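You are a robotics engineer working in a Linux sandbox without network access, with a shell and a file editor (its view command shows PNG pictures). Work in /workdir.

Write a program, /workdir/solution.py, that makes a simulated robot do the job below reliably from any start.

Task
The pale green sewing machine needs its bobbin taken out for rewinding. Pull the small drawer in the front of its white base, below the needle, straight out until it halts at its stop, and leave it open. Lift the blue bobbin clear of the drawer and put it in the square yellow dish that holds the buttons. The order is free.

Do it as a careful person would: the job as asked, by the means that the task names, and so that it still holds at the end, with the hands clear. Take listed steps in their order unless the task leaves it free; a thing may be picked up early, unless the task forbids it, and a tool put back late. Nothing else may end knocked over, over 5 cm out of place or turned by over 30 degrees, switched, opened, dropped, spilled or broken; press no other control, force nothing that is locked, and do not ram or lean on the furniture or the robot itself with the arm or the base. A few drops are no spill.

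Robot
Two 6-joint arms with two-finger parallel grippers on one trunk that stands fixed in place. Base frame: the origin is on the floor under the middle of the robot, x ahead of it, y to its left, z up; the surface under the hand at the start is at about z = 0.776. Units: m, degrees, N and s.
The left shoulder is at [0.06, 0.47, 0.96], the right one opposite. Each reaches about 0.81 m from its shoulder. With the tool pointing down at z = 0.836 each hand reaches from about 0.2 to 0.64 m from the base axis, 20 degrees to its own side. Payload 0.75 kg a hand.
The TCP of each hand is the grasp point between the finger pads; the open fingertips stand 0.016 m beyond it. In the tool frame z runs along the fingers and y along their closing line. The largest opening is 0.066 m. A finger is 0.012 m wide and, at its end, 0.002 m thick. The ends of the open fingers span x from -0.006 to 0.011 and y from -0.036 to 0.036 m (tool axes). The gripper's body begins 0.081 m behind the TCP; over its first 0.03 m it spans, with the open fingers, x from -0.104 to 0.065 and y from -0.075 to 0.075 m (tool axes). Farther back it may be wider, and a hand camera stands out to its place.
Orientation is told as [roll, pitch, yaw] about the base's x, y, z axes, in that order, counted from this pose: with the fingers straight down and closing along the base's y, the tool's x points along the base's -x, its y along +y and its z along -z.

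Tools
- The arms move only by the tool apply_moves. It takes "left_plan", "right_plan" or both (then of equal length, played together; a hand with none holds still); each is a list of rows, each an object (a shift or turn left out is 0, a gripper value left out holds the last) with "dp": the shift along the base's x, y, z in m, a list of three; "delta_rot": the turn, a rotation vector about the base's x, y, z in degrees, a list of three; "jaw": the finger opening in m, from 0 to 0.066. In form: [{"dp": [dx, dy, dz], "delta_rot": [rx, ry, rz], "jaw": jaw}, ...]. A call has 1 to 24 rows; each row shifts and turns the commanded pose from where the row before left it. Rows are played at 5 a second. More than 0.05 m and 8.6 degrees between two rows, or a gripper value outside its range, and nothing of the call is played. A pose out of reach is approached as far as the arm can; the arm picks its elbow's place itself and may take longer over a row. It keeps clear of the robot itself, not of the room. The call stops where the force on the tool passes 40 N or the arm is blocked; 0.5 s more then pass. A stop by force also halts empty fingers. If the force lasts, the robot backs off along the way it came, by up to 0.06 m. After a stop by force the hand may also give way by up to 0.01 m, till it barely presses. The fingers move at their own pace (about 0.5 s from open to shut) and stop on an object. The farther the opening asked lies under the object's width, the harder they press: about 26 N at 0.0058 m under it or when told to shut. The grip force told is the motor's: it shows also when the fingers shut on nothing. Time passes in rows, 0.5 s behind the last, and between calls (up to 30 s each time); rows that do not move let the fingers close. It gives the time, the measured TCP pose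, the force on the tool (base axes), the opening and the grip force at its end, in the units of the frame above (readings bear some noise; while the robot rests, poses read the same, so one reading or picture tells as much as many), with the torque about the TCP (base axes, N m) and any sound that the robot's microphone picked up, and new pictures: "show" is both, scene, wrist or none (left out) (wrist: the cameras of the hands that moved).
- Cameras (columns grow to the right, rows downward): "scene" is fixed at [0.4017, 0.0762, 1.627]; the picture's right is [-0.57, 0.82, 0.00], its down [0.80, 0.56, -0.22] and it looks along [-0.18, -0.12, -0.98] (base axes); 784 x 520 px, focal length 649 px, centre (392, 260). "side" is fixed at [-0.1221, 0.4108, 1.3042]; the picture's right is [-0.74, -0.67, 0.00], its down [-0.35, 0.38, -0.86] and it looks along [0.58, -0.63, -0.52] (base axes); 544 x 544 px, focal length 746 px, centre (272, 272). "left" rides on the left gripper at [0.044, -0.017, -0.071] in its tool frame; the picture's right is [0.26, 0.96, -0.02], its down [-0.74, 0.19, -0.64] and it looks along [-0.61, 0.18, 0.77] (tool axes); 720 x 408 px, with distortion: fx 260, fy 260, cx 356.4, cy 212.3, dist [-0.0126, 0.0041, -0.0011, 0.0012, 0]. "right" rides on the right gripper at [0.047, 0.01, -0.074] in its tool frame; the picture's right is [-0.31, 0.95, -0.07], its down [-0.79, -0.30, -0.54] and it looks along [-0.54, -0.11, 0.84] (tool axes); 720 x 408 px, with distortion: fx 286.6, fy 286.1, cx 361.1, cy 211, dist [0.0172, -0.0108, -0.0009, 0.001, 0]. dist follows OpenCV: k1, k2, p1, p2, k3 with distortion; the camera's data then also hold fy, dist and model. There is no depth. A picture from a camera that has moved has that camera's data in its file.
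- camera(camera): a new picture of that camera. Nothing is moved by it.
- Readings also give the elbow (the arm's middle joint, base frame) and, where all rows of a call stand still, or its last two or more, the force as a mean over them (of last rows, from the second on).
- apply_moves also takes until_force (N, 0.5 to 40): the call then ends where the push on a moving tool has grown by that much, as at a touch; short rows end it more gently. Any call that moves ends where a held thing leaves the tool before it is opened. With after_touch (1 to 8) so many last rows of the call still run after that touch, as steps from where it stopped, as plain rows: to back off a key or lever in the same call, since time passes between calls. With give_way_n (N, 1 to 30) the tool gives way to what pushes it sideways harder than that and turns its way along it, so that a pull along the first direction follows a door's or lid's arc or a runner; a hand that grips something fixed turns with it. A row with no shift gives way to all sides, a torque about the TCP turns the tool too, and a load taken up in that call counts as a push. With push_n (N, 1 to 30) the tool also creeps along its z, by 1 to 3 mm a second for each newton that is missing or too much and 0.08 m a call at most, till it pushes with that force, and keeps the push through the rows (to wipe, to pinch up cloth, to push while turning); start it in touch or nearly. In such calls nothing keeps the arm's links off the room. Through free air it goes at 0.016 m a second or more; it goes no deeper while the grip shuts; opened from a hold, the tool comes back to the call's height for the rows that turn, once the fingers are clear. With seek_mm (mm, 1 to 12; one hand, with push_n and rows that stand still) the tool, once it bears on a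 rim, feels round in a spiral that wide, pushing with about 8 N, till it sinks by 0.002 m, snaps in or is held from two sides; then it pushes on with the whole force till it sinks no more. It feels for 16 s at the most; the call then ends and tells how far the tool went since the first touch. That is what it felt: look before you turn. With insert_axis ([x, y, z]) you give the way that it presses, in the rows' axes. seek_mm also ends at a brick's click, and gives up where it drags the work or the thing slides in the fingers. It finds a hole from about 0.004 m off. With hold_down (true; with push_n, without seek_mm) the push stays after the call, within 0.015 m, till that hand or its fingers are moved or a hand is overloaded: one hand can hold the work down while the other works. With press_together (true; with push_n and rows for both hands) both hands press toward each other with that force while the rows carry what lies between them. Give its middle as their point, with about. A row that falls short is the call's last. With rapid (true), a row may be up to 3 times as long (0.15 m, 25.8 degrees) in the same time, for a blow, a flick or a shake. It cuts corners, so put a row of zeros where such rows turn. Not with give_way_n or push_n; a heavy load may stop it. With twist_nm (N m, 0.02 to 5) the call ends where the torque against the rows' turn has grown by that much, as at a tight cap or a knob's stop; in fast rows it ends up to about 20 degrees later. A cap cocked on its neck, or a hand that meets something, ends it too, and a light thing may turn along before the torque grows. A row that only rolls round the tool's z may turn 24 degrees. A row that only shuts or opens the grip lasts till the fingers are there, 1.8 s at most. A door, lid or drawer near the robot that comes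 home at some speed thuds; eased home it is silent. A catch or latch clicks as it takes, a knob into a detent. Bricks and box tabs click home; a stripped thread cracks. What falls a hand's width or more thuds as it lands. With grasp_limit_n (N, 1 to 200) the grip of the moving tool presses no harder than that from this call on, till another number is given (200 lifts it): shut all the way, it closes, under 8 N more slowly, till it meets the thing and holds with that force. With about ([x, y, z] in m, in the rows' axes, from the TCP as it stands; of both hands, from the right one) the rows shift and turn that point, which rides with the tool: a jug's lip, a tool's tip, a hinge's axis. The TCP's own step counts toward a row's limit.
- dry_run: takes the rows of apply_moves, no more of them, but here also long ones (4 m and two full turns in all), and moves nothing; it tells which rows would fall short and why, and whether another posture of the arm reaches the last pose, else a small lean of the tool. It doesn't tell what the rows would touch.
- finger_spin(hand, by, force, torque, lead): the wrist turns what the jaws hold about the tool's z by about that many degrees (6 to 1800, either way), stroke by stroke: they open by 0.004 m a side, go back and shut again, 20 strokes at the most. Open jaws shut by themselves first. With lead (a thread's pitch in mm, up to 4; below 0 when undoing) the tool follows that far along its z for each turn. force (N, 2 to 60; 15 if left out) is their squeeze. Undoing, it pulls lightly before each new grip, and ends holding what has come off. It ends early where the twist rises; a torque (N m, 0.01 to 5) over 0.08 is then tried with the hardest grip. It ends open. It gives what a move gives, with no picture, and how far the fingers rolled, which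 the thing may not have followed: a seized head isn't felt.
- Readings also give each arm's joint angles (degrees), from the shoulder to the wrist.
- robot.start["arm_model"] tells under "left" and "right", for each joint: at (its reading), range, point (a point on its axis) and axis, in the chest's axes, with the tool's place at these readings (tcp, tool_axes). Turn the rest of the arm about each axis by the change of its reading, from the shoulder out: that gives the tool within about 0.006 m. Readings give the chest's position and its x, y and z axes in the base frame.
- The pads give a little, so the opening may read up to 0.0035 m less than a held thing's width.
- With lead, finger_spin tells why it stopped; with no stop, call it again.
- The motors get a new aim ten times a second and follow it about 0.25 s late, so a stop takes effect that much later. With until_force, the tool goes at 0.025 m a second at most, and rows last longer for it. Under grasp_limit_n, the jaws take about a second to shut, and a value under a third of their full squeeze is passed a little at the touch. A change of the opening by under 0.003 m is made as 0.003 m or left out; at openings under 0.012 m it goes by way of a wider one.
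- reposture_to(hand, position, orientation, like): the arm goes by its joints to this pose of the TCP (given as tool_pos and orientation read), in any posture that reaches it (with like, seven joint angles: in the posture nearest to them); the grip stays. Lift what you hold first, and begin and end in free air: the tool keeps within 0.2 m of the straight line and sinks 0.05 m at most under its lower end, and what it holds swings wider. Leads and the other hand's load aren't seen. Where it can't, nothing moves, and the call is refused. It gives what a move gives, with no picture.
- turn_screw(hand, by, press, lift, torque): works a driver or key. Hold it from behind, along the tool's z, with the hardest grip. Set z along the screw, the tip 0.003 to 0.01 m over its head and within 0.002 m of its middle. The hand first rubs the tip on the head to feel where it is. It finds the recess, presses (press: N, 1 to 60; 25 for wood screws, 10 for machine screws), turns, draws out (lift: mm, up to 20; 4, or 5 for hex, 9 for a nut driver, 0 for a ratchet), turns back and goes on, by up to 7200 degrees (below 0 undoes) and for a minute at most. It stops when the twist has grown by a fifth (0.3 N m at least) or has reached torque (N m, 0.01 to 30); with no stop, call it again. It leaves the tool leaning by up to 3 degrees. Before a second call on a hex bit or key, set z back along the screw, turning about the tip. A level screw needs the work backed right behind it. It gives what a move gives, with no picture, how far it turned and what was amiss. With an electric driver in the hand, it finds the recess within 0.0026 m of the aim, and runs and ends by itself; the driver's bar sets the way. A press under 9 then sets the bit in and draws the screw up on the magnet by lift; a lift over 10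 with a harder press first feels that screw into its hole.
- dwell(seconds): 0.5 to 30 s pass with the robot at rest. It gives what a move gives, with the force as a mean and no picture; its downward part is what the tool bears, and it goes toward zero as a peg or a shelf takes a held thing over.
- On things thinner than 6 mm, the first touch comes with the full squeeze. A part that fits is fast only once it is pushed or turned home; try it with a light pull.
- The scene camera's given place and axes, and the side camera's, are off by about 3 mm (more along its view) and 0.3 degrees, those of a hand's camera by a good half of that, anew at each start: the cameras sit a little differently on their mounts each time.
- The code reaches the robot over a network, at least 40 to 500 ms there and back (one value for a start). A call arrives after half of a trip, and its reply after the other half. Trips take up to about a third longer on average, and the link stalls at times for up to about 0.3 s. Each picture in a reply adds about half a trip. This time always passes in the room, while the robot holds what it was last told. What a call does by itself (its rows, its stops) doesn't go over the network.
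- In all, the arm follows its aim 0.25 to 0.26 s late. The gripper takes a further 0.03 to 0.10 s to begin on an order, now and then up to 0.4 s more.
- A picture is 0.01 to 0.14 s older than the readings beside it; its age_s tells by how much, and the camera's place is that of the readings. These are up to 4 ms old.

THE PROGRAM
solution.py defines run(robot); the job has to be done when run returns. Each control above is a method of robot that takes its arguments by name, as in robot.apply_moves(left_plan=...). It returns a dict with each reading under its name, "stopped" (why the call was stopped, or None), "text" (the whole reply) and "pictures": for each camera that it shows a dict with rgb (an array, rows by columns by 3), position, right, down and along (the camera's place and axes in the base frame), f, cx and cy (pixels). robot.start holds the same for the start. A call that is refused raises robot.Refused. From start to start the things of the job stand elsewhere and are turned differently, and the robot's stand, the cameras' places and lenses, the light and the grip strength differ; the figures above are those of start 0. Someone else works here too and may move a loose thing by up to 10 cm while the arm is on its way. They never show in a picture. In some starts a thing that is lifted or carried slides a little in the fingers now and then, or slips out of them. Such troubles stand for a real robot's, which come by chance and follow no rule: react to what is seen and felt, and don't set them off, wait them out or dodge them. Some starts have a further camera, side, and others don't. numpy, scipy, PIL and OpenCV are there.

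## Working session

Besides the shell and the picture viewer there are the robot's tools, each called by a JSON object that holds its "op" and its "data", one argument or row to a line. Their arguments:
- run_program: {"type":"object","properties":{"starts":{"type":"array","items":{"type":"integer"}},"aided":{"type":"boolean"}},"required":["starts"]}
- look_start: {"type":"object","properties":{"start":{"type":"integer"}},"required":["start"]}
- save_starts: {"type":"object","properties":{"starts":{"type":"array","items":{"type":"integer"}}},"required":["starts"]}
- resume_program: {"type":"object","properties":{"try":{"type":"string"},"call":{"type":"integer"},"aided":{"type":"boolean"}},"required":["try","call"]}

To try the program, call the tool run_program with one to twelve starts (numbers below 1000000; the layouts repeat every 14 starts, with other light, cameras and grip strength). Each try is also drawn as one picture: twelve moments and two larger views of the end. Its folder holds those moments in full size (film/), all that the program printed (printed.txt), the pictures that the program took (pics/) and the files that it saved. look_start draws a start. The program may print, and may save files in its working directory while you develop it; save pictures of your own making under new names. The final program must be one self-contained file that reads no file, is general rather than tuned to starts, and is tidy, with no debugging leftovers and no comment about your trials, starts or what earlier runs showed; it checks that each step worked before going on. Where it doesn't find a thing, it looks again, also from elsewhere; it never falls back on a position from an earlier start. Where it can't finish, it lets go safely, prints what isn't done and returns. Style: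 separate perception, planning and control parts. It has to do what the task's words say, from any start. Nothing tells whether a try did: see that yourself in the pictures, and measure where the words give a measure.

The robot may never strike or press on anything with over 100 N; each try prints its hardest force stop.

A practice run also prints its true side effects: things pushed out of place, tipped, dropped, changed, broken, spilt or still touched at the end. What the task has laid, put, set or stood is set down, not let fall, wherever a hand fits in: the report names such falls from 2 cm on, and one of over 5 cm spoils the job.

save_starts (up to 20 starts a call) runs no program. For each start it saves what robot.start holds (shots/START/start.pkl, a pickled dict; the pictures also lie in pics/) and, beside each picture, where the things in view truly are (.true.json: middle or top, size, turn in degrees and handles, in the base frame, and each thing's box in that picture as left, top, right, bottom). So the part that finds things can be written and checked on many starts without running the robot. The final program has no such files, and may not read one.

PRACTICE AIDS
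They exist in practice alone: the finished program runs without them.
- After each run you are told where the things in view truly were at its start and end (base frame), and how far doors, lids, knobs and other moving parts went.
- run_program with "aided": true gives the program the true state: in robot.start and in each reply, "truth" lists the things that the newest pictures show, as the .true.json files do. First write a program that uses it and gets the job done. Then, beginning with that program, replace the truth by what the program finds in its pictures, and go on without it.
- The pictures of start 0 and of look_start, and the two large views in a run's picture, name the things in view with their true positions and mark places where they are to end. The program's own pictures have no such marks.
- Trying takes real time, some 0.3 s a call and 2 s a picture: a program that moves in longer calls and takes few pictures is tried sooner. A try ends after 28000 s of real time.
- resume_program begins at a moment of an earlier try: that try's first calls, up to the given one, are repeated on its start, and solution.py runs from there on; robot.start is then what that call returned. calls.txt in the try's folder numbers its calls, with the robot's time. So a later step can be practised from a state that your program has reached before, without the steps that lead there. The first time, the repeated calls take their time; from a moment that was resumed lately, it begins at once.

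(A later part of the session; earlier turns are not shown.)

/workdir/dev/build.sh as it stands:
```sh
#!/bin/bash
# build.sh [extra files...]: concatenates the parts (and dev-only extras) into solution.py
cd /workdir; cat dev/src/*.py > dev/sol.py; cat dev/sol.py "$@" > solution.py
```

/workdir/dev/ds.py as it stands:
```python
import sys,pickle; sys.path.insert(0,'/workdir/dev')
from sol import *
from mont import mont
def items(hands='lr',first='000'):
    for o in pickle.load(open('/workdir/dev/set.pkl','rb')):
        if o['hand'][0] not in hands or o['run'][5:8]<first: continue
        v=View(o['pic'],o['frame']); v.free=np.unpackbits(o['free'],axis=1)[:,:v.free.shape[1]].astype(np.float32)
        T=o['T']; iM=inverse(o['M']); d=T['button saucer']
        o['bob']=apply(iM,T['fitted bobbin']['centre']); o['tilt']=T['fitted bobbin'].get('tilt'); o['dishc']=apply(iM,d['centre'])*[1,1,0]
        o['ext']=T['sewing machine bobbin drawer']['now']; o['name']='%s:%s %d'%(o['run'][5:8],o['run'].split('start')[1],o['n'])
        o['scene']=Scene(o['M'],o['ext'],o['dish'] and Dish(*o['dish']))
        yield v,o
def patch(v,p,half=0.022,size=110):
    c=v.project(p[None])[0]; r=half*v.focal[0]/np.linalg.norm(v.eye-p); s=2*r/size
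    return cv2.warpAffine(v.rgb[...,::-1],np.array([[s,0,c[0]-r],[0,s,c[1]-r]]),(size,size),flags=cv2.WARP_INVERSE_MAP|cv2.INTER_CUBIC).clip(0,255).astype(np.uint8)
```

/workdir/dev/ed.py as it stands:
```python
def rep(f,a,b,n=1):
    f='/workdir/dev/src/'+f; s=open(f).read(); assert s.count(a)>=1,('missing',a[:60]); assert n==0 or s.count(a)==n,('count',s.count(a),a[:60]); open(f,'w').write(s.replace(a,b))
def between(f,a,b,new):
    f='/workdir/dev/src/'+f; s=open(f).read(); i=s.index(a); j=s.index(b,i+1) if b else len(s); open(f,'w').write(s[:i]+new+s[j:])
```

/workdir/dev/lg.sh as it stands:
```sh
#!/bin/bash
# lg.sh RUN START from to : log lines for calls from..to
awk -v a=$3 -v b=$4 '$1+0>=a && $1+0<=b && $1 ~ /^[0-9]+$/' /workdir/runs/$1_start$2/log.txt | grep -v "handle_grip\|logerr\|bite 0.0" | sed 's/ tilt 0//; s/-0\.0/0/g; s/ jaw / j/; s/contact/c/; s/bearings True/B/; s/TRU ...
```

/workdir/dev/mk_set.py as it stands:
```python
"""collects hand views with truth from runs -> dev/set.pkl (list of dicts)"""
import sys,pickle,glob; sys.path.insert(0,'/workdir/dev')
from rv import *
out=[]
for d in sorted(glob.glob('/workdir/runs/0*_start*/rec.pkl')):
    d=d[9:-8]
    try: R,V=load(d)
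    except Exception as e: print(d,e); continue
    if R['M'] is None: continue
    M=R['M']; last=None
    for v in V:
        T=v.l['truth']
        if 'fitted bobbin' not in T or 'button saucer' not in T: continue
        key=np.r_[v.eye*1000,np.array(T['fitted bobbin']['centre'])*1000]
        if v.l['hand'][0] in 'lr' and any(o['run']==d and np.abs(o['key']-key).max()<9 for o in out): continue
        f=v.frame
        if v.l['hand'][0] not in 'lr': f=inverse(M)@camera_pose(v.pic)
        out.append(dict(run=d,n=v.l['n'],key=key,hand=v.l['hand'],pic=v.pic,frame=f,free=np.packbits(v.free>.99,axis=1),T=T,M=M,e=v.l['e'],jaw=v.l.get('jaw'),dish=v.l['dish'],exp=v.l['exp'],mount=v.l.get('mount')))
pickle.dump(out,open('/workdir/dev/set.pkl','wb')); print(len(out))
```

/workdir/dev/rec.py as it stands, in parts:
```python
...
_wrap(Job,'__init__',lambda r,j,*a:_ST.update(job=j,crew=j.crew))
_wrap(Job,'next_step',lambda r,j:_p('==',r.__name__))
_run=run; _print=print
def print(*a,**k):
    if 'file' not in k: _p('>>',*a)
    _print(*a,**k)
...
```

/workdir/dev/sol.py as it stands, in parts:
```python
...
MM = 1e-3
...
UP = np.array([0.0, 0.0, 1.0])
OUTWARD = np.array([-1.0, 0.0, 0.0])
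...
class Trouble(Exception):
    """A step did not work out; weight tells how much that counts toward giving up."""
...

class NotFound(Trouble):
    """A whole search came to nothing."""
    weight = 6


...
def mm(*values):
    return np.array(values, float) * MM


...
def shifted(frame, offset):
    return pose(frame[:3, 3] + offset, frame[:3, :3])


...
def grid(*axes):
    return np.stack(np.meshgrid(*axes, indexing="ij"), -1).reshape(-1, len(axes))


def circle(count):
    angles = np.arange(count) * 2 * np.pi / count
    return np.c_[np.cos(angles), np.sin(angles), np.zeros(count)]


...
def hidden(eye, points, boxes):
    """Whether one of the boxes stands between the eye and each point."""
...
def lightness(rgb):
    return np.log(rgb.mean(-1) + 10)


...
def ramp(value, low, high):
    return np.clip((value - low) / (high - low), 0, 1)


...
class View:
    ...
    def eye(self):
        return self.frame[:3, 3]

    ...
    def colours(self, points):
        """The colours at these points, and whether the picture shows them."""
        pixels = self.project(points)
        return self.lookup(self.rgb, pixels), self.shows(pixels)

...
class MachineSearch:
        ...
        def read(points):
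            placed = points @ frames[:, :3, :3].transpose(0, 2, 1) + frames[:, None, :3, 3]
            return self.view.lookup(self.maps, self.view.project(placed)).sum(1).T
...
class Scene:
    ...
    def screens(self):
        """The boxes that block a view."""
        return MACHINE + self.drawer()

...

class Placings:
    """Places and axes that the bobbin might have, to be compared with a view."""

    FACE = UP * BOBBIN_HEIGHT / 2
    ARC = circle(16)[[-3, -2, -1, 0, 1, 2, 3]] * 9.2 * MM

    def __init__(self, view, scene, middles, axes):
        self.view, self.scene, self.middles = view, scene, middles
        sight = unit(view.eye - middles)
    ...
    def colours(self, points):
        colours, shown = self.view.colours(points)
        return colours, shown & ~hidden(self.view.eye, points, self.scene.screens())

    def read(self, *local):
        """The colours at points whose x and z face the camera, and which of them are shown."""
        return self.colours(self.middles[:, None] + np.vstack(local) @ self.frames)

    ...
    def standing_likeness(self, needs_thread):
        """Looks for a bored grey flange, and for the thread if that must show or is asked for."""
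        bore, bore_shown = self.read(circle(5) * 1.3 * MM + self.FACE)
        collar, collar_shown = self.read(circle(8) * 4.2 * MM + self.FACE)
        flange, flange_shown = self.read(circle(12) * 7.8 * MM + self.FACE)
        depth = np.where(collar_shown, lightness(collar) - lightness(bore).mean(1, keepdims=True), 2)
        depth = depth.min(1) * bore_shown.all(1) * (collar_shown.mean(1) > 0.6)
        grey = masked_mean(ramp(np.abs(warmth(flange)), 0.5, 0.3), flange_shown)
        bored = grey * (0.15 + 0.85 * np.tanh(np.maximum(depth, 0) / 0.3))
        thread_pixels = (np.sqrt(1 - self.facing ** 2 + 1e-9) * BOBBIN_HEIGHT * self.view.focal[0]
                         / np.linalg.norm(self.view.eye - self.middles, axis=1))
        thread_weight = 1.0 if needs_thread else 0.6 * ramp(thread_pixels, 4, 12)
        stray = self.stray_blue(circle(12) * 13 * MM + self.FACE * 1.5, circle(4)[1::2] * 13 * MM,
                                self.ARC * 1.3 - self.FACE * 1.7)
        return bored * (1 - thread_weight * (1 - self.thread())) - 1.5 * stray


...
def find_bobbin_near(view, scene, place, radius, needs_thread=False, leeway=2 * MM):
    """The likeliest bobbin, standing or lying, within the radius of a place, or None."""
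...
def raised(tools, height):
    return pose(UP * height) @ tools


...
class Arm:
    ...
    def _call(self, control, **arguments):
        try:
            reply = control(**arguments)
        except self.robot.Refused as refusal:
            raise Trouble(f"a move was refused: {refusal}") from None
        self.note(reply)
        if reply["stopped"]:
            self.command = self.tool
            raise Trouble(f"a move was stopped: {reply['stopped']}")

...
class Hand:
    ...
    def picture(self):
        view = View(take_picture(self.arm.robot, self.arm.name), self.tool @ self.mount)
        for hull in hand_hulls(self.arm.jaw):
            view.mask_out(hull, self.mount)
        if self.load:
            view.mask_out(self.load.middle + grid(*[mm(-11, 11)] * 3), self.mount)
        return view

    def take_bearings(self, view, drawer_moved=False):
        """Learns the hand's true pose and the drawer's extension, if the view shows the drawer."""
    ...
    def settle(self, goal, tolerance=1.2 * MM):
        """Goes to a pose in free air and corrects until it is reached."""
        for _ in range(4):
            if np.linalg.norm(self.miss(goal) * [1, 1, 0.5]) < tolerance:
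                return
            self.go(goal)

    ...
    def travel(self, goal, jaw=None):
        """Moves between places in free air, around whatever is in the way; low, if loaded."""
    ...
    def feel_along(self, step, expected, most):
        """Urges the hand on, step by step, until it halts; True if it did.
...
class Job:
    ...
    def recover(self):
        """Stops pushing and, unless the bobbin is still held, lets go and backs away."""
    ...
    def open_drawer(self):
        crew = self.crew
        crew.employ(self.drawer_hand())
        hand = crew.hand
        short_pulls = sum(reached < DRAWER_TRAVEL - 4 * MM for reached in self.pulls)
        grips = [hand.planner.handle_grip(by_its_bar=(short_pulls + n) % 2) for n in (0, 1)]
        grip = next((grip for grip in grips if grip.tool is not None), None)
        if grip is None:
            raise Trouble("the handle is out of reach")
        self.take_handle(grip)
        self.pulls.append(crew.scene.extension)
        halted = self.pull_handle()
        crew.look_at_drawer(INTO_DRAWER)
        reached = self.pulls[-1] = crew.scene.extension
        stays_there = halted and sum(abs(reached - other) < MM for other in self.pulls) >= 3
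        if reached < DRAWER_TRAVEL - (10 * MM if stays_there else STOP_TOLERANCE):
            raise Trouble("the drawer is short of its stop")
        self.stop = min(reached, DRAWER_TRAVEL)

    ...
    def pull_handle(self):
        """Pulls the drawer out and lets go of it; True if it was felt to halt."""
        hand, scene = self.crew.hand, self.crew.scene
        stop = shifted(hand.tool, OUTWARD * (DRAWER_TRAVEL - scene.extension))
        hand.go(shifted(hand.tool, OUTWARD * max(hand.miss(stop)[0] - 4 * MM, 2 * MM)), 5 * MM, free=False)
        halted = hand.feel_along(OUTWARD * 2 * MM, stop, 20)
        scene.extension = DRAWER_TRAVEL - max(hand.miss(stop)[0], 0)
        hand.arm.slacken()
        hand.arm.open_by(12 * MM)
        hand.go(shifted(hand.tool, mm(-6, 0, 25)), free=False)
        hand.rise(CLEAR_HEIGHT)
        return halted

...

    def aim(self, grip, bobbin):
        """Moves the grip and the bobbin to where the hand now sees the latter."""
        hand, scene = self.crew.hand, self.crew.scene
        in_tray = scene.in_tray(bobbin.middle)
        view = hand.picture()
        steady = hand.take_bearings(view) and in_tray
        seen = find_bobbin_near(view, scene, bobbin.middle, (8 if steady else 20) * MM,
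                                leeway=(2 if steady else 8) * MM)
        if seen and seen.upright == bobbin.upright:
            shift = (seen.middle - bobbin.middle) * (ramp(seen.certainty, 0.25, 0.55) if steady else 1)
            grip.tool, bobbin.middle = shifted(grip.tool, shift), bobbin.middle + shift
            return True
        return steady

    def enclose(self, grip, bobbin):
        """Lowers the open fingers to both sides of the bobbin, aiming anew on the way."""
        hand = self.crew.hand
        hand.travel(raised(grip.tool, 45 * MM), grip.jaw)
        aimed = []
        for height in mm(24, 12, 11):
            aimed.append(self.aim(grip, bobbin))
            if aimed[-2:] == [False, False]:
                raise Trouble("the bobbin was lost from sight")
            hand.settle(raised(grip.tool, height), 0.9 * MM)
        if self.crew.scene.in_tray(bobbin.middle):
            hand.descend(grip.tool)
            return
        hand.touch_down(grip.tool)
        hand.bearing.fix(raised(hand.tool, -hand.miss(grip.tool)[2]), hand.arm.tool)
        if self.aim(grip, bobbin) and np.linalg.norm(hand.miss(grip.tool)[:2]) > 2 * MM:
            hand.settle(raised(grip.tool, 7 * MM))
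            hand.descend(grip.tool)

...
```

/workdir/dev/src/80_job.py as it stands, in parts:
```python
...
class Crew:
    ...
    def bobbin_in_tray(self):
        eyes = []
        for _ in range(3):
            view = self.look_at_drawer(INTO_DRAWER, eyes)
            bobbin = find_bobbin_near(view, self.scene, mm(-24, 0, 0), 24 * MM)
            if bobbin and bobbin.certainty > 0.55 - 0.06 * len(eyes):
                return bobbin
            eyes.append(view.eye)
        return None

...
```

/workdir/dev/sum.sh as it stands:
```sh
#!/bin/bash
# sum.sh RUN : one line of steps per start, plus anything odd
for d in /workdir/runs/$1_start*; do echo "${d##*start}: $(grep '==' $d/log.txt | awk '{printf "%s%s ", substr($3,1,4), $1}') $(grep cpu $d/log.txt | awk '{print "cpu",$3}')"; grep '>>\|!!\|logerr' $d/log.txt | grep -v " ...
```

View /workdir/dev/a.png

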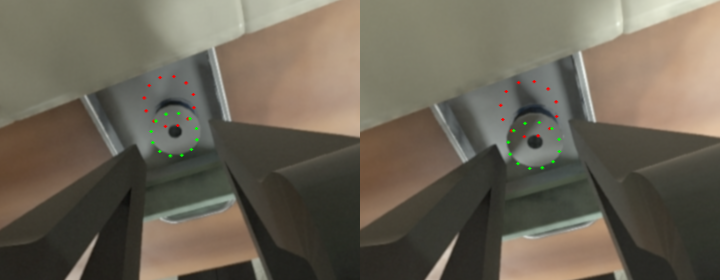

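```bash
cd /workdir && cat > dev/tmp.py <<'EOF'
import sys; sys.path.insert(0,'dev')
from ed import *
rep('00_head.py','''class NotFound(''','''class Stopped(Trouble):
    """The robot broke off a move."""


class NotFound(''')
rep('70_arm.py','''raise Trouble(f"a move was stopped: {reply['stopped']}")''','raise Stopped(reply["stopped"])')
J='80_job.py'
rep(J,'''        halted = self.pull_handle()
''','''        try:
            halted = self.pull_handle()
        except Stopped:
            halted = True
            self.recover()
''')
rep(J,'hand.feel_along(OUTWARD * 2 * MM, stop, 20)','hand.feel_along(OUTWARD * 1.6 * MM, stop, 24)')
between(J,'    def aim(','        if self.crew.scene.in_tray(bobbin.middle):\n            hand.descend','''    def aim(self, grip, bobbin, aimed_before):
        """Moves the grip and the bobbin to where the hand now sees the latter; False if it can't."""
        hand, scene = self.crew.hand, self.crew.scene
        in_tray = scene.in_tray(bobbin.middle)
        view = hand.picture()
        steady = hand.take_bearings(view) and in_tray
        close = steady or aimed_before
        seen = find_bobbin_near(view, scene, bobbin.middle, (6 if close else 20) * MM,
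                                leeway=(2 if steady else 8) * MM)
        if seen and seen.upright == bobbin.upright:
            shift = (seen.middle - bobbin.middle) * (ramp(seen.certainty, 0.25, 0.55) if close else 1)
            grip.tool, bobbin.middle = shifted(grip.tool, shift), bobbin.middle + shift
            return True
        return steady

    def enclose(self, grip, bobbin):
        """Lowers the open fingers to both sides of the bobbin, aiming anew on the way."""
        hand = self.crew.hand
        hand.travel(raised(grip.tool, 45 * MM), grip.jaw)
        aimed = []
        for height in mm(24, 12, 11):
            aimed.append(self.aim(grip, bobbin, any(aimed)))
            if aimed[-2:] == [False, False]:
                raise Trouble("the bobbin was lost from sight")
            hand.settle(raised(grip.tool, height), 0.9 * MM)
''')
rep(J,'if self.aim(grip, bobbin) and np','if self.aim(grip, bobbin, True) and np')
EOF
python dev/tmp.py; dev/build.sh; python dev/mk_set.py; cat > dev/t_tray.py <<'EOF'
from ds import *
src=open('/workdir/dev/sol.py').read()
def variant(*reps):
    s=src
    for a,b in reps: assert a in s,a; s=s.replace(a,b)
    g={'__name__':'sol'}; exec(s,g); return g
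C=('circle(8) * 4.2','circle(16) * 4.2'); B=('circle(5) * 1.3','circle(6) * 1.6'); X=('lightness(bore).mean(1,','lightness(bore).max(1,')
VS={'now':variant(),'C':variant(C),'CB':variant(C,B),'CX':variant(C,X)}
res={k:[] for k in VS}
for v,o in items('lr','010'):
    S=o['scene']; p=o['bob']
    if o['ext']<.04 or p[2]>.023 or o['jaw']<.022 or np.linalg.norm(v.eye)>.22 or abs(v.eye[1])>.12: continue
    if np.allclose(o['frame'],o['exp']) and not S.in_tray(p): continue
    top=p+circle(8)*.005+UP*.006; vis=(v.colours(top)[1]&~hidden(v.eye,top,S.screens())).mean()
    m=grid(np.arange(-46,-4,1.)*MM,np.arange(-17,17.1,1.)*MM,[.021]); d=np.linalg.norm(m-p,axis=1)
    for k,g in VS.items():
        L=g['Placings'](v,S,m,np.tile(UP,(len(m),1))).standing_likeness(False)
        res[k].append((L[d<.005].max() if (d<.005).any() and vis>.9 else np.nan,L[d>.008].max()))
for k,r in res.items():
    r=np.array(r); print(k,len(r),'TP',np.nanpercentile(r[:,0],[0,2,5,10,25,50]).round(2),'FP',np.percentile(r[:,1],[50,90,95,98,100]).round(2),'wrong',(r[:,1]>r[:,0]).sum())
EOF
cd dev; python t_tray.py
```

```text
798
now 347 TP [0.08 0.34 0.4  0.4  0.54 0.72] FP [0.21 0.55 0.65 0.75 0.87] wrong 21
C 347 TP [0.08 0.34 0.4  0.4  0.54 0.72] FP [0.15 0.34 0.43 0.62 0.74] wrong 5
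CB 347 TP [0.08 0.34 0.4  0.4  0.54 0.72] FP [0.14 0.25 0.33 0.45 0.64] wrong 5
CX 347 TP [0.08 0.1  0.35 0.4  0.52 0.7 ] FP [0.13 0.16 0.21 0.35 0.61] wrong 6
```

```bash
cd /workdir && sed -i 's/circle(8) \* 4.2/circle(16) * 4.2/; s/circle(5) \* 1.3/circle(6) * 1.6/' dev/src/40_bobbin.py && sed -i 's/> 0.55 - 0.06 \* len(eyes)/> 0.52 - 0.08 * len(eyes)/' dev/src/80_job.py && dev/build.sh dev/rec.py && python -c "import solution" && grep -h "^ *[0-9]* bobbin " runs/01[34]_start*/log.txt | awk '{print $7}' | tr -d c | sort -n | awk '{a[NR]=$1} END{print NR,a[1],a[int(NR*.1)],a[int(NR*.25)],a[int(NR*.5)]}'; grep -h "bearings" runs/01[34]_start*/log.txt | awk '{print $3}' | sort | uniq -c
```

```text
114 0.40 0.46 0.60 0.74
     14 False
    190 True
```

{"op": "run_program", "data": {
  "starts": [101,103,105,107,109,111]
}}

```text
start 101: the program ran to its end; ended at 346 s after 145 calls; force stops 0; side effects: none; picture: runs/015_start101/film.png
truly, at the start (base frame, m): sewing machine bobbin drawer middle [0.549, 0.527, 0.807], slid to 0.0 (shut 0.0, open 0.055); button saucer top [0.455, 0.433, 0.79], turned -2.0 degrees; distilled water jug middle [0.497, -0.394, 0.941], turned 107.0 degrees; water distiller start button middle [0.449, -0.329, 0.89], slid to -0.0 (shut 0.0, open 0.003); sewing button middle [0.431, 0.46, 0.793], turned -2.0 degrees; sewing button middle [0.429, 0.41, 0.793], turned -2.0 degrees; button saucer middle [0.455, 0.433, 0.797], turned -2.0 degrees; sewing button middle [0.48, 0.456, 0.793], turned -2.0 degrees; sewing button middle [0.479, 0.406, 0.793], turned -2.0 degrees; water distiller middle [0.597, -0.422, 0.982], turned -93.0 degrees; distiller boiler pot middle [0.67, -0.426, 1.012], turned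 87.0 degrees; water distiller condenser lid middle [0.669, -0.426, 1.116], turned to -0.0 degrees (shut 0.0, open 95.0); sewing machine start button middle [0.554, 0.282, 0.887], slid to -0.0 (shut 0.0, open 0.003); sewing machine needle bar middle [0.62, 0.523, 0.904], slid to -0.0 (shut 0.0, open 0.012); sewing machine middle [0.619, 0.398, 0.929], turned -93.0 degrees; towel warmer start button middle [0.463, -0.763, 0.947], slid to -0.0 (shut 0.0, open 0.003)
truly, at the end (base frame, m): sewing machine bobbin drawer middle [0.494, 0.53, 0.807], slid to 0.055 (shut 0.0, open 0.055); fitted bobbin middle [0.457, 0.431, 0.797], turned 159.0 degrees; button saucer top [0.457, 0.433, 0.79], turned -2.0 degrees; towel warmer start button middle [0.463, -0.763, 0.947], slid to -0.0 (shut 0.0, open 0.003); towel warmer middle [0.625, -0.784, 0.995], turned -93.0 degrees; towel warmer lid middle [0.618, -0.783, 1.128], turned to -0.0 degrees (shut 0.0, open 92.0); denim patch middle [0.529, 0.766, 0.789], its own corners [[0.604, 0.698, 0.79], [0.595, 0.836, 0.789], [0.458, 0.831, 0.789], [0.467, 0.695, 0.79]], 100% lying open; handkerchief middle [0.572, 0.974, 0.788], its own corners [[0.658, 0.859, 0.79], [0.688, 1.054, 0.788], [0.492, 1.084, 0.79], [0.462, 0.89, 0.79]], 100% lying open; distilled water jug middle [0.497, -0.394, 0.941], turned 107.0 degrees; sewing button middle [0.433, 0.459, 0.793], turned -2.0 degrees
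truly, parts that move: sewing machine bobbin drawer slides from 0 (shut) to 55 (open) mm: 0 at the start, 0 to 55 on the way, 55 at the end; water distiller start button slides from 0 (shut) to 3 (open) mm: -0 at the start, -0 to -0 on the way, -0 at the end; water distiller condenser lid turns from 0 (shut) to 95 (open) degrees: -0 at the start, -0 to -0 on the way, -0 at the end; sewing machine start button slides from 0 (shut) to 3 (open) mm: -0 at the start, -0 to -0 on the way, -0 at the end; sewing machine needle bar slides from 0 (shut) to 12 (open) mm: -0 at the start, -0 to -0 on the way, -0 at the end; towel warmer start button slides from 0 (shut) to 3 (open) mm: -0 at the start, -0 to -0 on the way, -0 at the end; towel warmer lid turns from 0 (shut) to 92 (open) degrees: -0 at the start, -0 to -0 on the way, -0 at the end; sewing machine power switch turns from 0 (shut) to 36 (open) degrees: -0 at the start, -0 to -0 on the way, -0 at the end
Setback: the drawer is not where it was expected
Setback: the fingers missed the bobbin
Done: the drawer is open to its stop and the bobbin lies in the dish.

start 103: the program ran to its end; ended at 338 s after 145 calls; force stops 0; side effects: none; picture: runs/015_start103/film.png
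truly, at the start (base frame, m): sewing machine bobbin drawer middle [0.472, 0.058, 0.792], slid to 0.0 (shut 0.0, open 0.055); fitted bobbin middle [0.481, 0.071, 0.793], turned 6.0 degrees; button saucer top [0.35, -0.195, 0.776], turned 163.0 degrees; sewing machine start button middle [0.471, -0.188, 0.872], slid to -0.0 (shut 0.0, open 0.003); sewing button middle [0.333, -0.161, 0.779], turned 163.0 degrees; sewing button middle [0.384, -0.179, 0.779], turned 163.0 degrees; button saucer middle [0.35, -0.195, 0.783], turned 163.0 degrees; sewing machine middle [0.538, -0.073, 0.914], turned -95.0 degrees; sewing button middle [0.318, -0.211, 0.779], turned 163.0 degrees; sewing button middle [0.367, -0.229, 0.779], turned 163.0 degrees; sewing machine bobbin winder middle [0.539, -0.208, 1.05], slid to 0.0 (shut 0.0, open 0.02); sewing machine needle bar middle [0.543, 0.052, 0.889], slid to -0.0 (shut 0.0, open 0.012); sewing machine presser foot middle [0.568, 0.092, 0.889], slid to 0.0 (shut 0.0, open 0.012); sewing machine hand wheel middle [0.525, -0.291, 0.982], turned to 0.0 degrees (shut 0.0, open 360.0); denim patch middle [0.459, 0.297, 0.774], its own corners [[0.532, 0.227, 0.775], [0.527, 0.365, 0.774], [0.39, 0.365, 0.774], [0.395, 0.228, 0.775]], 100% lying open; thread spool middle [0.358, -0.369, 0.794], turned 85.0 degrees
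truly, at the end (base frame, m): sewing machine bobbin drawer middle [0.418, 0.063, 0.792], slid to 0.055 (shut 0.0, open 0.055); fitted bobbin middle [0.346, -0.194, 0.782], turned -12.0 degrees; button saucer top [0.351, -0.197, 0.776], turned 163.0 degrees; thread spool middle [0.358, -0.369, 0.794], turned 85.0 degrees; empty bobbin middle [0.373, -0.43, 0.778], turned 85.0 degrees; sewing machine hand wheel middle [0.525, -0.291, 0.982], turned to 0.0 degrees (shut 0.0, open 360.0); denim patch middle [0.459, 0.297, 0.774], its own corners [[0.532, 0.227, 0.775], [0.527, 0.365, 0.774], [0.39, 0.365, 0.774], [0.395, 0.228, 0.775]], 100% lying open; sewing machine power switch middle [0.459, -0.242, 0.869], turned to -0.0 degrees (shut 0.0, open 36.0); sewing machine bobbin winder middle [0.539, -0.208, 1.05], slid to 0.0 (shut 0.0, open 0.02); sewing button middle [0.368, -0.23, 0.779], turned 163.0 degrees; water distiller start button middle [0.349, -0.795, 0.875], slid to -0.0 (shut 0.0, open 0.003); sewing button middle [0.319, -0.213, 0.779], turned 163.0 degrees; sewing machine start button middle [0.471, -0.188, 0.872], slid to -0.0 (shut 0.0, open 0.003); handkerchief middle [0.508, 0.504, 0.773], its own corners [[0.59, 0.386, 0.775], [0.626, 0.581, 0.773], [0.431, 0.617, 0.775], [0.395, 0.423, 0.775]], 100% lying open; button saucer middle [0.351, -0.197, 0.783], turned 163.0 degrees; sewing machine presser foot middle [0.568, 0.092, 0.889], slid to 0.0 (shut 0.0, open 0.012)
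truly, parts that move: sewing machine bobbin drawer slides from 0 (shut) to 55 (open) mm: 0 at the start, 0 to 55 on the way, 55 at the end; sewing machine start button slides from 0 (shut) to 3 (open) mm: -0 at the start, -0 to -0 on the way, -0 at the end; sewing machine bobbin winder slides from 0 (shut) to 20 (open) mm: 0 at the start, 0 to 0 on the way, 0 at the end; sewing machine needle bar slides from 0 (shut) to 12 (open) mm: -0 at the start, -0 to -0 on the way, -0 at the end; sewing machine presser foot slides from 0 (shut) to 12 (open) mm: 0 at the start, 0 to 0 on the way, 0 at the end; sewing machine hand wheel turns from 0 (shut) to 360 (open) degrees: 0 at the start, 0 to 0 on the way, 0 at the end; water distiller start button slides from 0 (shut) to 3 (open) mm: -0 at the start, -0 to -0 on the way, -0 at the end; sewing machine power switch turns from 0 (shut) to 36 (open) degrees: -0 at the start, -0 to -0 on the way, -0 at the end
Setback: the drawer has slid back from its stop
Done: the drawer is open to its stop and the bobbin lies in the dish.

start 105: the program ran to its end; ended at 879 s after 321 calls; force stops 0; side effects: none; picture: runs/015_start105/film.png
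truly, at the start (base frame, m): sewing machine bobbin drawer middle [0.496, 0.08, 0.8], slid to 0.0 (shut 0.0, open 0.055); fitted bobbin middle [0.509, 0.07, 0.801], turned -39.0 degrees; button saucer top [0.41, -0.177, 0.784], turned 6.0 degrees; sewing button middle [0.384, -0.155, 0.786], turned 6.0 degrees; sewing machine needle bar middle [0.567, 0.085, 0.897], slid to -0.0 (shut 0.0, open 0.012); sewing machine presser foot middle [0.584, 0.129, 0.897], slid to 0.0 (shut 0.0, open 0.012); sewing machine start button middle [0.531, -0.163, 0.88], slid to -0.0 (shut 0.0, open 0.003); sewing button middle [0.388, -0.202, 0.786], turned 6.0 degrees; button saucer middle [0.41, -0.177, 0.791], turned 6.0 degrees; sewing button middle [0.431, -0.152, 0.786], turned 6.0 degrees; sewing machine power switch middle [0.528, -0.218, 0.877], turned to -0.0 degrees (shut 0.0, open 36.0); denim patch middle [0.446, 0.315, 0.782], its own corners [[0.529, 0.257, 0.783], [0.503, 0.392, 0.782], [0.367, 0.371, 0.782], [0.393, 0.236, 0.783]], 100% lying open; sewing button middle [0.436, -0.199, 0.786], turned 6.0 degrees; sewing machine bobbin winder middle [0.602, -0.172, 1.058], slid to 0.0 (shut 0.0, open 0.02); sewing machine middle [0.581, -0.039, 0.922], turned -86.0 degrees; sewing machine hand wheel middle [0.601, -0.257, 0.99], turned to 0.0 degrees (shut 0.0, open 360.0)
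truly, at the end (base frame, m): sewing machine bobbin drawer middle [0.441, 0.077, 0.8], slid to 0.055 (shut 0.0, open 0.055); fitted bobbin middle [0.385, -0.029, 0.786], turned -76.0 degrees; button saucer top [0.41, -0.177, 0.784], turned 6.0 degrees; thread spool middle [0.448, -0.359, 0.804], turned 94.0 degrees; denim patch middle [0.446, 0.315, 0.782], its own corners [[0.529, 0.257, 0.783], [0.503, 0.392, 0.782], [0.367, 0.371, 0.782], [0.393, 0.236, 0.783]], 100% lying open; empty bobbin middle [0.473, -0.417, 0.786], turned 94.0 degrees; handkerchief middle [0.462, 0.527, 0.781], its own corners [[0.562, 0.423, 0.782], [0.567, 0.62, 0.781], [0.369, 0.626, 0.783], [0.364, 0.429, 0.783]], 100% lying open; sewing machine hand wheel middle [0.601, -0.257, 0.99], turned to 0.0 degrees (shut 0.0, open 360.0); sewing machine power switch middle [0.528, -0.218, 0.877], turned to -0.0 degrees (shut 0.0, open 36.0); sewing button middle [0.388, -0.202, 0.786], turned 6.0 degrees; sewing button middle [0.436, -0.199, 0.786], turned 6.0 degrees; sewing machine presser foot middle [0.584, 0.129, 0.897], slid to 0.0 (shut 0.0, open 0.012); button saucer middle [0.41, -0.177, 0.791], turned 6.0 degrees; sewing button middle [0.384, -0.155, 0.786], turned 6.0 degrees; sewing machine start button middle [0.531, -0.163, 0.88], slid to -0.0 (shut 0.0, open 0.003); sewing machine needle bar middle [0.567, 0.085, 0.897], slid to -0.0 (shut 0.0, open 0.012)
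truly, parts that move: sewing machine bobbin drawer slides from 0 (shut) to 55 (open) mm: 0 at the start, 0 to 55 on the way, 55 at the end; sewing machine needle bar slides from 0 (shut) to 12 (open) mm: -0 at the start, -0 to -0 on the way, -0 at the end; sewing machine presser foot slides from 0 (shut) to 12 (open) mm: 0 at the start, 0 to 0 on the way, 0 at the end; sewing machine start button slides from 0 (shut) to 3 (open) mm: -0 at the start, -0 to -0 on the way, -0 at the end; sewing machine power switch turns from 0 (shut) to 36 (open) degrees: -0 at the start, -0 to -0 on the way, -0 at the end; sewing machine bobbin winder slides from 0 (shut) to 20 (open) mm: 0 at the start, 0 to 0 on the way, 0 at the end; sewing machine hand wheel turns from 0 (shut) to 360 (open) degrees: 0 at the start, 0 to 0 on the way, 0 at the end; purple buttons drawer slides from 0 (shut) to 115 (open) mm: 0 at the start, 0 to 0 on the way, 0 at the end
Setback: the fingers missed the bobbin
Setback: the bobbin was not found
Setback: the bobbin was lost from sight
Setback: the drawer has slid back from its stop
Done: the drawer is open to its stop and the bobbin lies in the dish.

start 107: the program ran to its end; ended at 189 s after 73 calls; force stops 0; side effects: none; picture: runs/015_start107/film.png
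truly, at the start (base frame, m): sewing machine bobbin drawer middle [0.484, 0.081, 0.792], slid to 0.0 (shut 0.0, open 0.055); button saucer top [0.38, -0.114, 0.776], turned -105.0 degrees; denim patch middle [0.43, 0.314, 0.774], its own corners [[0.513, 0.258, 0.775], [0.485, 0.393, 0.774], [0.35, 0.369, 0.774], [0.378, 0.235, 0.775]], 100% lying open; sewing machine presser foot middle [0.572, 0.131, 0.889], slid to 0.0 (shut 0.0, open 0.012); sewing machine needle bar middle [0.555, 0.087, 0.89], slid to -0.0 (shut 0.0, open 0.012); sewing button middle [0.347, -0.131, 0.778], turned -105.0 degrees; sewing button middle [0.363, -0.081, 0.778], turned -105.0 degrees; sewing machine start button middle [0.524, -0.161, 0.873], slid to -0.0 (shut 0.0, open 0.003); button saucer middle [0.38, -0.114, 0.782], turned -105.0 degrees; sewing button middle [0.397, -0.145, 0.778], turned -105.0 degrees; sewing button middle [0.413, -0.096, 0.778], turned -105.0 degrees; sewing machine power switch middle [0.521, -0.217, 0.869], turned to -0.0 degrees (shut 0.0, open 36.0); sewing machine bobbin winder middle [0.595, -0.17, 1.05], slid to 0.0 (shut 0.0, open 0.02); sewing machine middle [0.571, -0.036, 0.915], turned -85.0 degrees; sewing machine hand wheel middle [0.596, -0.254, 0.983], turned to 0.0 degrees (shut 0.0, open 360.0); handkerchief middle [0.442, 0.527, 0.773], its own corners [[0.544, 0.425, 0.775], [0.545, 0.622, 0.773], [0.347, 0.625, 0.775], [0.345, 0.428, 0.775]], 100% lying open
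truly, at the end (base frame, m): sewing machine bobbin drawer middle [0.429, 0.076, 0.792], slid to 0.055 (shut 0.0, open 0.055); fitted bobbin middle [0.379, -0.114, 0.782], turned -145.0 degrees; button saucer top [0.38, -0.114, 0.776], turned -105.0 degrees; denim patch middle [0.43, 0.314, 0.774], its own corners [[0.513, 0.258, 0.775], [0.485, 0.393, 0.774], [0.35, 0.369, 0.774], [0.378, 0.235, 0.775]], 100% lying open; thread spool middle [0.444, -0.359, 0.787], turned 95.0 degrees; empty bobbin middle [0.47, -0.417, 0.778], turned 95.0 degrees; handkerchief middle [0.442, 0.527, 0.773], its own corners [[0.544, 0.425, 0.775], [0.545, 0.622, 0.773], [0.347, 0.625, 0.775], [0.345, 0.428, 0.775]], 100% lying open; sewing machine hand wheel middle [0.596, -0.254, 0.983], turned to 0.0 degrees (shut 0.0, open 360.0); sewing machine power switch middle [0.521, -0.217, 0.869], turned to -0.0 degrees (shut 0.0, open 36.0); sewing machine presser foot middle [0.572, 0.131, 0.889], slid to 0.0 (shut 0.0, open 0.012); sewing machine start button middle [0.524, -0.161, 0.873], slid to -0.0 (shut 0.0, open 0.003); sewing machine needle bar middle [0.555, 0.087, 0.89], slid to -0.0 (shut 0.0, open 0.012); sewing machine bobbin winder middle [0.595, -0.17, 1.05], slid to 0.0 (shut 0.0, open 0.02); sewing button middle [0.397, -0.146, 0.778], turned -105.0 degrees; sewing button middle [0.347, -0.132, 0.778], turned -105.0 degrees; water distiller start button middle [0.508, -0.78, 0.876], slid to -0.0 (shut 0.0, open 0.003)
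truly, parts that move: sewing machine bobbin drawer slides from 0 (shut) to 55 (open) mm: 0 at the start, 0 to 55 on the way, 55 at the end; sewing machine presser foot slides from 0 (shut) to 12 (open) mm: 0 at the start, 0 to 0 on the way, 0 at the end; sewing machine needle bar slides from 0 (shut) to 12 (open) mm: -0 at the start, -0 to -0 on the way, -0 at the end; sewing machine start button slides from 0 (shut) to 3 (open) mm: -0 at the start, -0 to -0 on the way, -0 at the end; sewing machine power switch turns from 0 (shut) to 36 (open) degrees: -0 at the start, -0 to -0 on the way, -0 at the end; sewing machine bobbin winder slides from 0 (shut) to 20 (open) mm: 0 at the start, 0 to 0 on the way, 0 at the end; sewing machine hand wheel turns from 0 (shut) to 360 (open) degrees: 0 at the start, 0 to 0 on the way, 0 at the end; water distiller start button slides from 0 (shut) to 3 (open) mm: -0 at the start, -0 to -0 on the way, -0 at the end
Done: the drawer is open to its stop and the bobbin lies in the dish.

start 109: the program ran to its end; ended at 174 s after 71 calls; force stops 0; side effects: under bobbin tipped; fitted bobbin was let fall 3 cm into its place; picture: runs/015_start109/film.png
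truly, at the start (base frame, m): sewing machine bobbin drawer middle [0.462, 0.1, 0.803], slid to 0.0 (shut 0.0, open 0.055); fitted bobbin middle [0.463, 0.106, 0.804], turned -84.0 degrees; button saucer top [0.345, -0.064, 0.786], turned 111.0 degrees; sewing machine start button middle [0.486, -0.145, 0.883], slid to -0.0 (shut 0.0, open 0.003); sewing machine bobbin winder middle [0.557, -0.158, 1.061], slid to 0.0 (shut 0.0, open 0.02); sewing machine power switch middle [0.48, -0.2, 0.88], turned to -0.0 degrees (shut 0.0, open 36.0); sewing button middle [0.329, -0.097, 0.789], turned 111.0 degrees; sewing machine middle [0.541, -0.023, 0.925], turned -89.0 degrees; sewing button middle [0.377, -0.08, 0.789], turned 111.0 degrees; button saucer middle [0.345, -0.064, 0.793], turned 111.0 degrees; sewing button middle [0.313, -0.049, 0.789], turned 111.0 degrees; sewing machine hand wheel middle [0.552, -0.242, 0.993], turned to 0.0 degrees (shut 0.0, open 360.0); sewing button middle [0.361, -0.031, 0.789], turned 111.0 degrees; sewing machine needle bar middle [0.533, 0.101, 0.9], slid to -0.0 (shut 0.0, open 0.012); sewing machine presser foot middle [0.553, 0.144, 0.9], slid to 0.0 (shut 0.0, open 0.012); thread spool middle [0.394, -0.337, 0.797], turned 91.0 degrees
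truly, at the end (base frame, m): sewing machine bobbin drawer middle [0.407, 0.098, 0.803], slid to 0.0547 (shut 0.0, open 0.055); fitted bobbin middle [0.382, -0.056, 0.797], turned 42.0 degrees; button saucer top [0.345, -0.064, 0.786], turned 111.0 degrees; thread spool middle [0.394, -0.337, 0.797], turned 91.0 degrees; empty bobbin middle [0.416, -0.397, 0.789], turned 91.0 degrees; denim patch middle [0.423, 0.336, 0.785], its own corners [[0.503, 0.274, 0.786], [0.483, 0.411, 0.785], [0.347, 0.396, 0.785], [0.366, 0.26, 0.786]], 100% lying open; sewing machine hand wheel middle [0.552, -0.242, 0.993], turned to -0.0 degrees (shut 0.0, open 360.0); sewing machine power switch middle [0.48, -0.2, 0.88], turned to -0.0 degrees (shut 0.0, open 36.0); handkerchief middle [0.449, 0.547, 0.784], its own corners [[0.544, 0.439, 0.786], [0.558, 0.636, 0.784], [0.36, 0.651, 0.786], [0.346, 0.454, 0.786]], 100% lying open; sewing machine presser foot middle [0.553, 0.144, 0.9], slid to 0.0 (shut 0.0, open 0.012); sewing machine bobbin winder middle [0.557, -0.158, 1.061], slid to 0.0 (shut 0.0, open 0.02); sewing machine start button middle [0.486, -0.145, 0.883], slid to -0.0 (shut 0.0, open 0.003); water distiller start button middle [0.43, -0.761, 0.886], slid to -0.0 (shut 0.0, open 0.003); sewing machine needle bar middle [0.533, 0.101, 0.9], slid to -0.0 (shut 0.0, open 0.012); sewing button middle [0.329, -0.097, 0.789], turned 111.0 degrees; sewing button middle [0.377, -0.08, 0.789], turned 111.0 degrees
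truly, parts that move: sewing machine bobbin drawer slides from 0 (shut) to 55 (open) mm: 0 at the start, 0 to 55 on the way, 54.7 at the end; sewing machine start button slides from 0 (shut) to 3 (open) mm: -0 at the start, -0 to -0 on the way, -0 at the end; sewing machine bobbin winder slides from 0 (shut) to 20 (open) mm: 0 at the start, 0 to 0 on the way, 0 at the end; sewing machine power switch turns from 0 (shut) to 36 (open) degrees: -0 at the start, -0 to -0 on the way, -0 at the end; sewing machine hand wheel turns from 0 (shut) to 360 (open) degrees: 0 at the start, 0 to 0 on the way, -0 at the end; sewing machine needle bar slides from 0 (shut) to 12 (open) mm: -0 at the start, -0 to -0 on the way, -0 at the end; sewing machine presser foot slides from 0 (shut) to 12 (open) mm: 0 at the start, 0 to 0 on the way, 0 at the end; water distiller start button slides from 0 (shut) to 3 (open) mm: -0 at the start, -0 to -0 on the way, -0 at the end
Setback: stopped in row 24 (left hand): the held thing left the tool; the commanded pose is now the measured one
Done: the drawer is open to its stop and the bobbin lies in the dish.

start 111: the program ran to its end; ended at 358 s after 154 calls; force stops 0; side effects: none; picture: runs/015_start111/film.png
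truly, at the start (base frame, m): sewing machine bobbin drawer middle [0.499, -0.026, 0.799], slid to 0.0 (shut 0.0, open 0.055); button saucer top [0.404, -0.208, 0.782], turned -50.0 degrees; sewing machine needle bar middle [0.57, -0.019, 0.896], slid to -0.0 (shut 0.0, open 0.012); sewing machine presser foot middle [0.586, 0.025, 0.896], slid to 0.0 (shut 0.0, open 0.012); sewing button middle [0.368, -0.203, 0.785], turned -50.0 degrees; sewing button middle [0.409, -0.171, 0.785], turned -50.0 degrees; button saucer middle [0.404, -0.208, 0.789], turned -50.0 degrees; denim patch middle [0.44, 0.206, 0.781], its own corners [[0.525, 0.151, 0.782], [0.494, 0.285, 0.781], [0.359, 0.258, 0.781], [0.39, 0.125, 0.782]], 100% lying open; sewing button middle [0.4, -0.245, 0.785], turned -50.0 degrees; sewing button middle [0.44, -0.212, 0.785], turned -50.0 degrees; sewing machine start button middle [0.545, -0.268, 0.879], slid to -0.0 (shut 0.0, open 0.003); sewing machine middle [0.589, -0.142, 0.921], turned -84.0 degrees; sewing machine power switch middle [0.543, -0.323, 0.876], turned to -0.0 degrees (shut 0.0, open 36.0); sewing machine hand wheel middle [0.618, -0.359, 0.989], turned to 0.0 degrees (shut 0.0, open 360.0); handkerchief middle [0.448, 0.418, 0.78], its own corners [[0.552, 0.318, 0.781], [0.549, 0.516, 0.78], [0.351, 0.514, 0.782], [0.353, 0.317, 0.782]], 100% lying open
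truly, at the end (base frame, m): sewing machine bobbin drawer middle [0.445, -0.033, 0.799], slid to 0.055 (shut 0.0, open 0.055); fitted bobbin middle [0.406, -0.207, 0.789], turned 86.0 degrees; button saucer top [0.406, -0.207, 0.782], turned -50.0 degrees; denim patch middle [0.44, 0.206, 0.781], its own corners [[0.525, 0.151, 0.782], [0.494, 0.285, 0.781], [0.359, 0.258, 0.781], [0.39, 0.125, 0.782]], 100% lying open; thread spool middle [0.469, -0.468, 0.802], turned 96.0 degrees; empty bobbin middle [0.496, -0.525, 0.785], turned 96.0 degrees; handkerchief middle [0.448, 0.418, 0.78], its own corners [[0.552, 0.318, 0.781], [0.549, 0.516, 0.78], [0.351, 0.514, 0.782], [0.353, 0.317, 0.782]], 100% lying open; sewing machine power switch middle [0.543, -0.323, 0.876], turned to -0.0 degrees (shut 0.0, open 36.0); sewing machine presser foot middle [0.586, 0.025, 0.896], slid to 0.0 (shut 0.0, open 0.012); sewing machine start button middle [0.545, -0.268, 0.879], slid to -0.0 (shut 0.0, open 0.003); sewing button middle [0.401, -0.244, 0.785], turned -50.0 degrees; sewing machine needle bar middle [0.57, -0.019, 0.896], slid to -0.0 (shut 0.0, open 0.012); water distiller start button middle [0.542, -0.887, 0.882], slid to -0.0 (shut 0.0, open 0.003); sewing button middle [0.37, -0.202, 0.785], turned -50.0 degrees
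truly, parts that move: sewing machine bobbin drawer slides from 0 (shut) to 55 (open) mm: 0 at the start, 0 to 55 on the way, 55 at the end; sewing machine needle bar slides from 0 (shut) to 12 (open) mm: -0 at the start, -0 to -0 on the way, -0 at the end; sewing machine presser foot slides from 0 (shut) to 12 (open) mm: 0 at the start, 0 to 0 on the way, 0 at the end; sewing machine start button slides from 0 (shut) to 3 (open) mm: -0 at the start, -0 to -0 on the way, -0 at the end; sewing machine power switch turns from 0 (shut) to 36 (open) degrees: -0 at the start, -0 to -0 on the way, -0 at the end; sewing machine hand wheel turns from 0 (shut) to 360 (open) degrees: 0 at the start, 0 to 0 on the way, 0 at the end; purple buttons drawer slides from 0 (shut) to 115 (open) mm: 0 at the start, 0 to 0 on the way, 0 at the end; snaps drawer slides from 0 (shut) to 115 (open) mm: 0 at the start, 0 to 0 on the way, 0 at the end
Setback: the fingers missed the bobbin
Setback: the fingers missed the bobbin
Setback: the drawer has slid back from its stop
Done: the drawer is open to its stop and the bobbin lies in the dish.
```

```bash
cd /workdir && dev/sum.sh 015
```

```text
101: surv0 open10 surv23 open33 fetc58 fetc78 fetc101 deli124 fetc138 fini140  cpu 48
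 20 >> Setback: the drawer is not where it was expected
 24 !! TEXT ['left hand out of reach, approached as far as the arm can: row 2 (row 2: the arm would meet the other arm; short by 0.008 m and 0.0 degrees)']
 74 >> Setback: the fingers missed the bobbin
103: surv0 open8 fetc32 fetc61 deli88 fetc102 fini105 open112 fini140  cpu 54
108 >> Setback: the drawer has slid back from its stop
105: surv0 open8 fetc34 fetc53 fetc82 deli105 fetc117 fetc173 fetc228 fini285 open290 fini316  cpu 134
 49 >> Setback: the fingers missed the bobbin
170 >> Setback: the bobbin was not found
224 >> Setback: the bobbin was lost from sight
287 >> Setback: the drawer has slid back from its stop
107: surv0 open8 fetc30 deli50 fetc64 fini68  cpu 33
109: surv0 open8 fetc31 deli57 fetc64 fini66  cpu 26
 60 !! STOPPED stopped in row 24 (left hand): the held thing left the tool; the commanded pose is now the measured one
 60 !! TEXT ['stopped in row 24 (left hand): the held thing left the tool; the commanded pose is now the measured one']
 60 >> Setback: stopped in row 24 (left hand): the held thing left the tool; the commanded pose is now the measured one
111: surv0 open8 fetc30 fetc49 fetc68 fetc91 deli109 fetc121 fini123 open129 fini149  cpu 64
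 45 >> Setback: the fingers missed the bobbin
 64 >> Setback: the fingers missed the bobbin
125 >> Setback: the drawer has slid back from its stop
```

```bash
cd /workdir && dev/lg.sh 015 105 98 125 | grep -v "creep\|picture\|bobbin None"; echo; dev/lg.sh 015 105 126 286 | grep "bobbin (\|>>\|grip R\|susp" | grep -v "suspects \[\]" | cut -c1-100 | awk '!s[$0]++' | head -40
```

```text
 98 go l (-23.7 2.3 28.3) h-0 p30 r0 miss (0.3 -0.3 0.3) j26.8 c
100 descended (-23.7 2.3 24.8) miss (0 -0.4 0.4)
102 shut (7,) -> 20.4 6.2 (-24.7 2.1 23.4)
102 bite 9.1
103 shut () -> 19.8 25.2 (-24.4 2.3 23.5)
104 go l (-24.4 2.3 37.5) h-0 p30 r0 miss (-1.0 1.0 -1.3) j19.8 c
105 go l (-24.4 2.3 48.3) h-0 p30 r0 miss (-1.0 0.4 -0.1) j19.8 
105 == deliver_bobbin
106 go l (-57.9 -132.7 48.3) h-29 p25 r0 miss (-1.3 -0.3 -1.1) j19.8 
107 go l (-60.4 -168.3 48.3) h-60 p30 r0 miss (-0.8 1.2 -3.7) j19.8 
108 go l (-60.4 -168.3 15.3) h-60 p30 r0 miss (-1.2 3.0 -3.9) j19.8 c
109 urge (0 0 -2.5) -> (-61.4 -166.5 11.3) (-0.7 -2.2 4.5)
110 urge (0 0 -2.5) -> (-61.4 -166.2 8.2) (-0.8 1.9 5.0)
111 urge (0 0 -2.5) -> (-61.3 -166.5 6.8) (-1.5 1.4 4.0)
112 urge (0 0 -2.5) -> (-60.8 -167.6 6.4) (-0.5 -0.4 6.8)
113 urge (0 0 -2.5) -> (-60.5 -168.2 6.3) (0.5 -2.4 7.1)
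116 open_by (0.007,) -> 26.7 0.0 (-60.2 -167.7 6.3)
117 go l (-60.2 -167.7 57.4) h-60 p30 r0 miss (0.1 0.5 -1.6) j26.8 c
117 == fetch_bobbin
118 go l (-106.4 -141.1 93.3) h15 p-10 r-30 miss (-0.6 1.3 -2.3) j65.8 
119 bearings False q 0.00 ext 53.9 jump (0.0 0.0 0.0) (0.0 0.0 0.0)
119 dish ('(-93.7 -247.6 -2.4)', '(-93.7 -247.6 1.1)', 'c0.53') 
119 suspects [] 
121 suspects [] 
121 suspects [] 
122 go l (-99.0 -224.7 74.6) h75 p-50 r-15 miss (-0.3 -1.7 1.5) j65.8 
123 bearings False q 0.00 ext 53.9 jump (0.0 0.0 0.0) (0.0 0.0 0.0)
123 dish ('(-95.0 -246.9 -2.3)', '(-95.0 -246.9 1.2)', 'c0.79') 
124 go l (-88.4 -223.6 73.7) h90 p-52 r-0 miss (-0.2 1.9 -5.8) j65.8 
125 go l (-77.5 -220.8 71.3) h105 p-50 r15 miss (0.4 -0.1 0.1) j65.8 

153 bobbin (-71.0 -185.7 5.8) up c0.37 
153 suspects ['(-71.0 -185.7 5.8) up c0.37'] 
156 bobbin (-56.6 -172.0 5.8) up c0.41 
170 >> Setback: the bobbin was not found
210 bobbin (-71.8 -185.8 5.8) up c0.37 
210 suspects ['(-71.8 -185.8 5.8) up c0.37'] 
213 bobbin (-63.0 -170.6 5.8) up c0.39 
216 bobbin (-62.8 -174.0 5.8) up c0.43 
216 bobbin_grip R h142 p-10 r0 j26.2 merit -1.6
224 >> Setback: the bobbin was lost from sight
230 bobbin (-103.8 -110.3 5.8) up c0.38 
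230 suspects ['(-103.8 -110.3 5.8) up c0.38'] 
237 bobbin (-101.3 -98.5 5.8) up c0.45 
237 suspects ['(-101.3 -98.5 5.8) up c0.45'] 
277 bobbin (-54.3 -215.7 13.1) (-0.9 0.4 0.0) c0.38 
277 suspects ['(-54.3 -215.7 13.1) (-0.9 0.4 0.0) c0.38'] 
285 bobbin (-55.8 -214.2 13.1) (0.5 0.9 0.0) c0.59 
```

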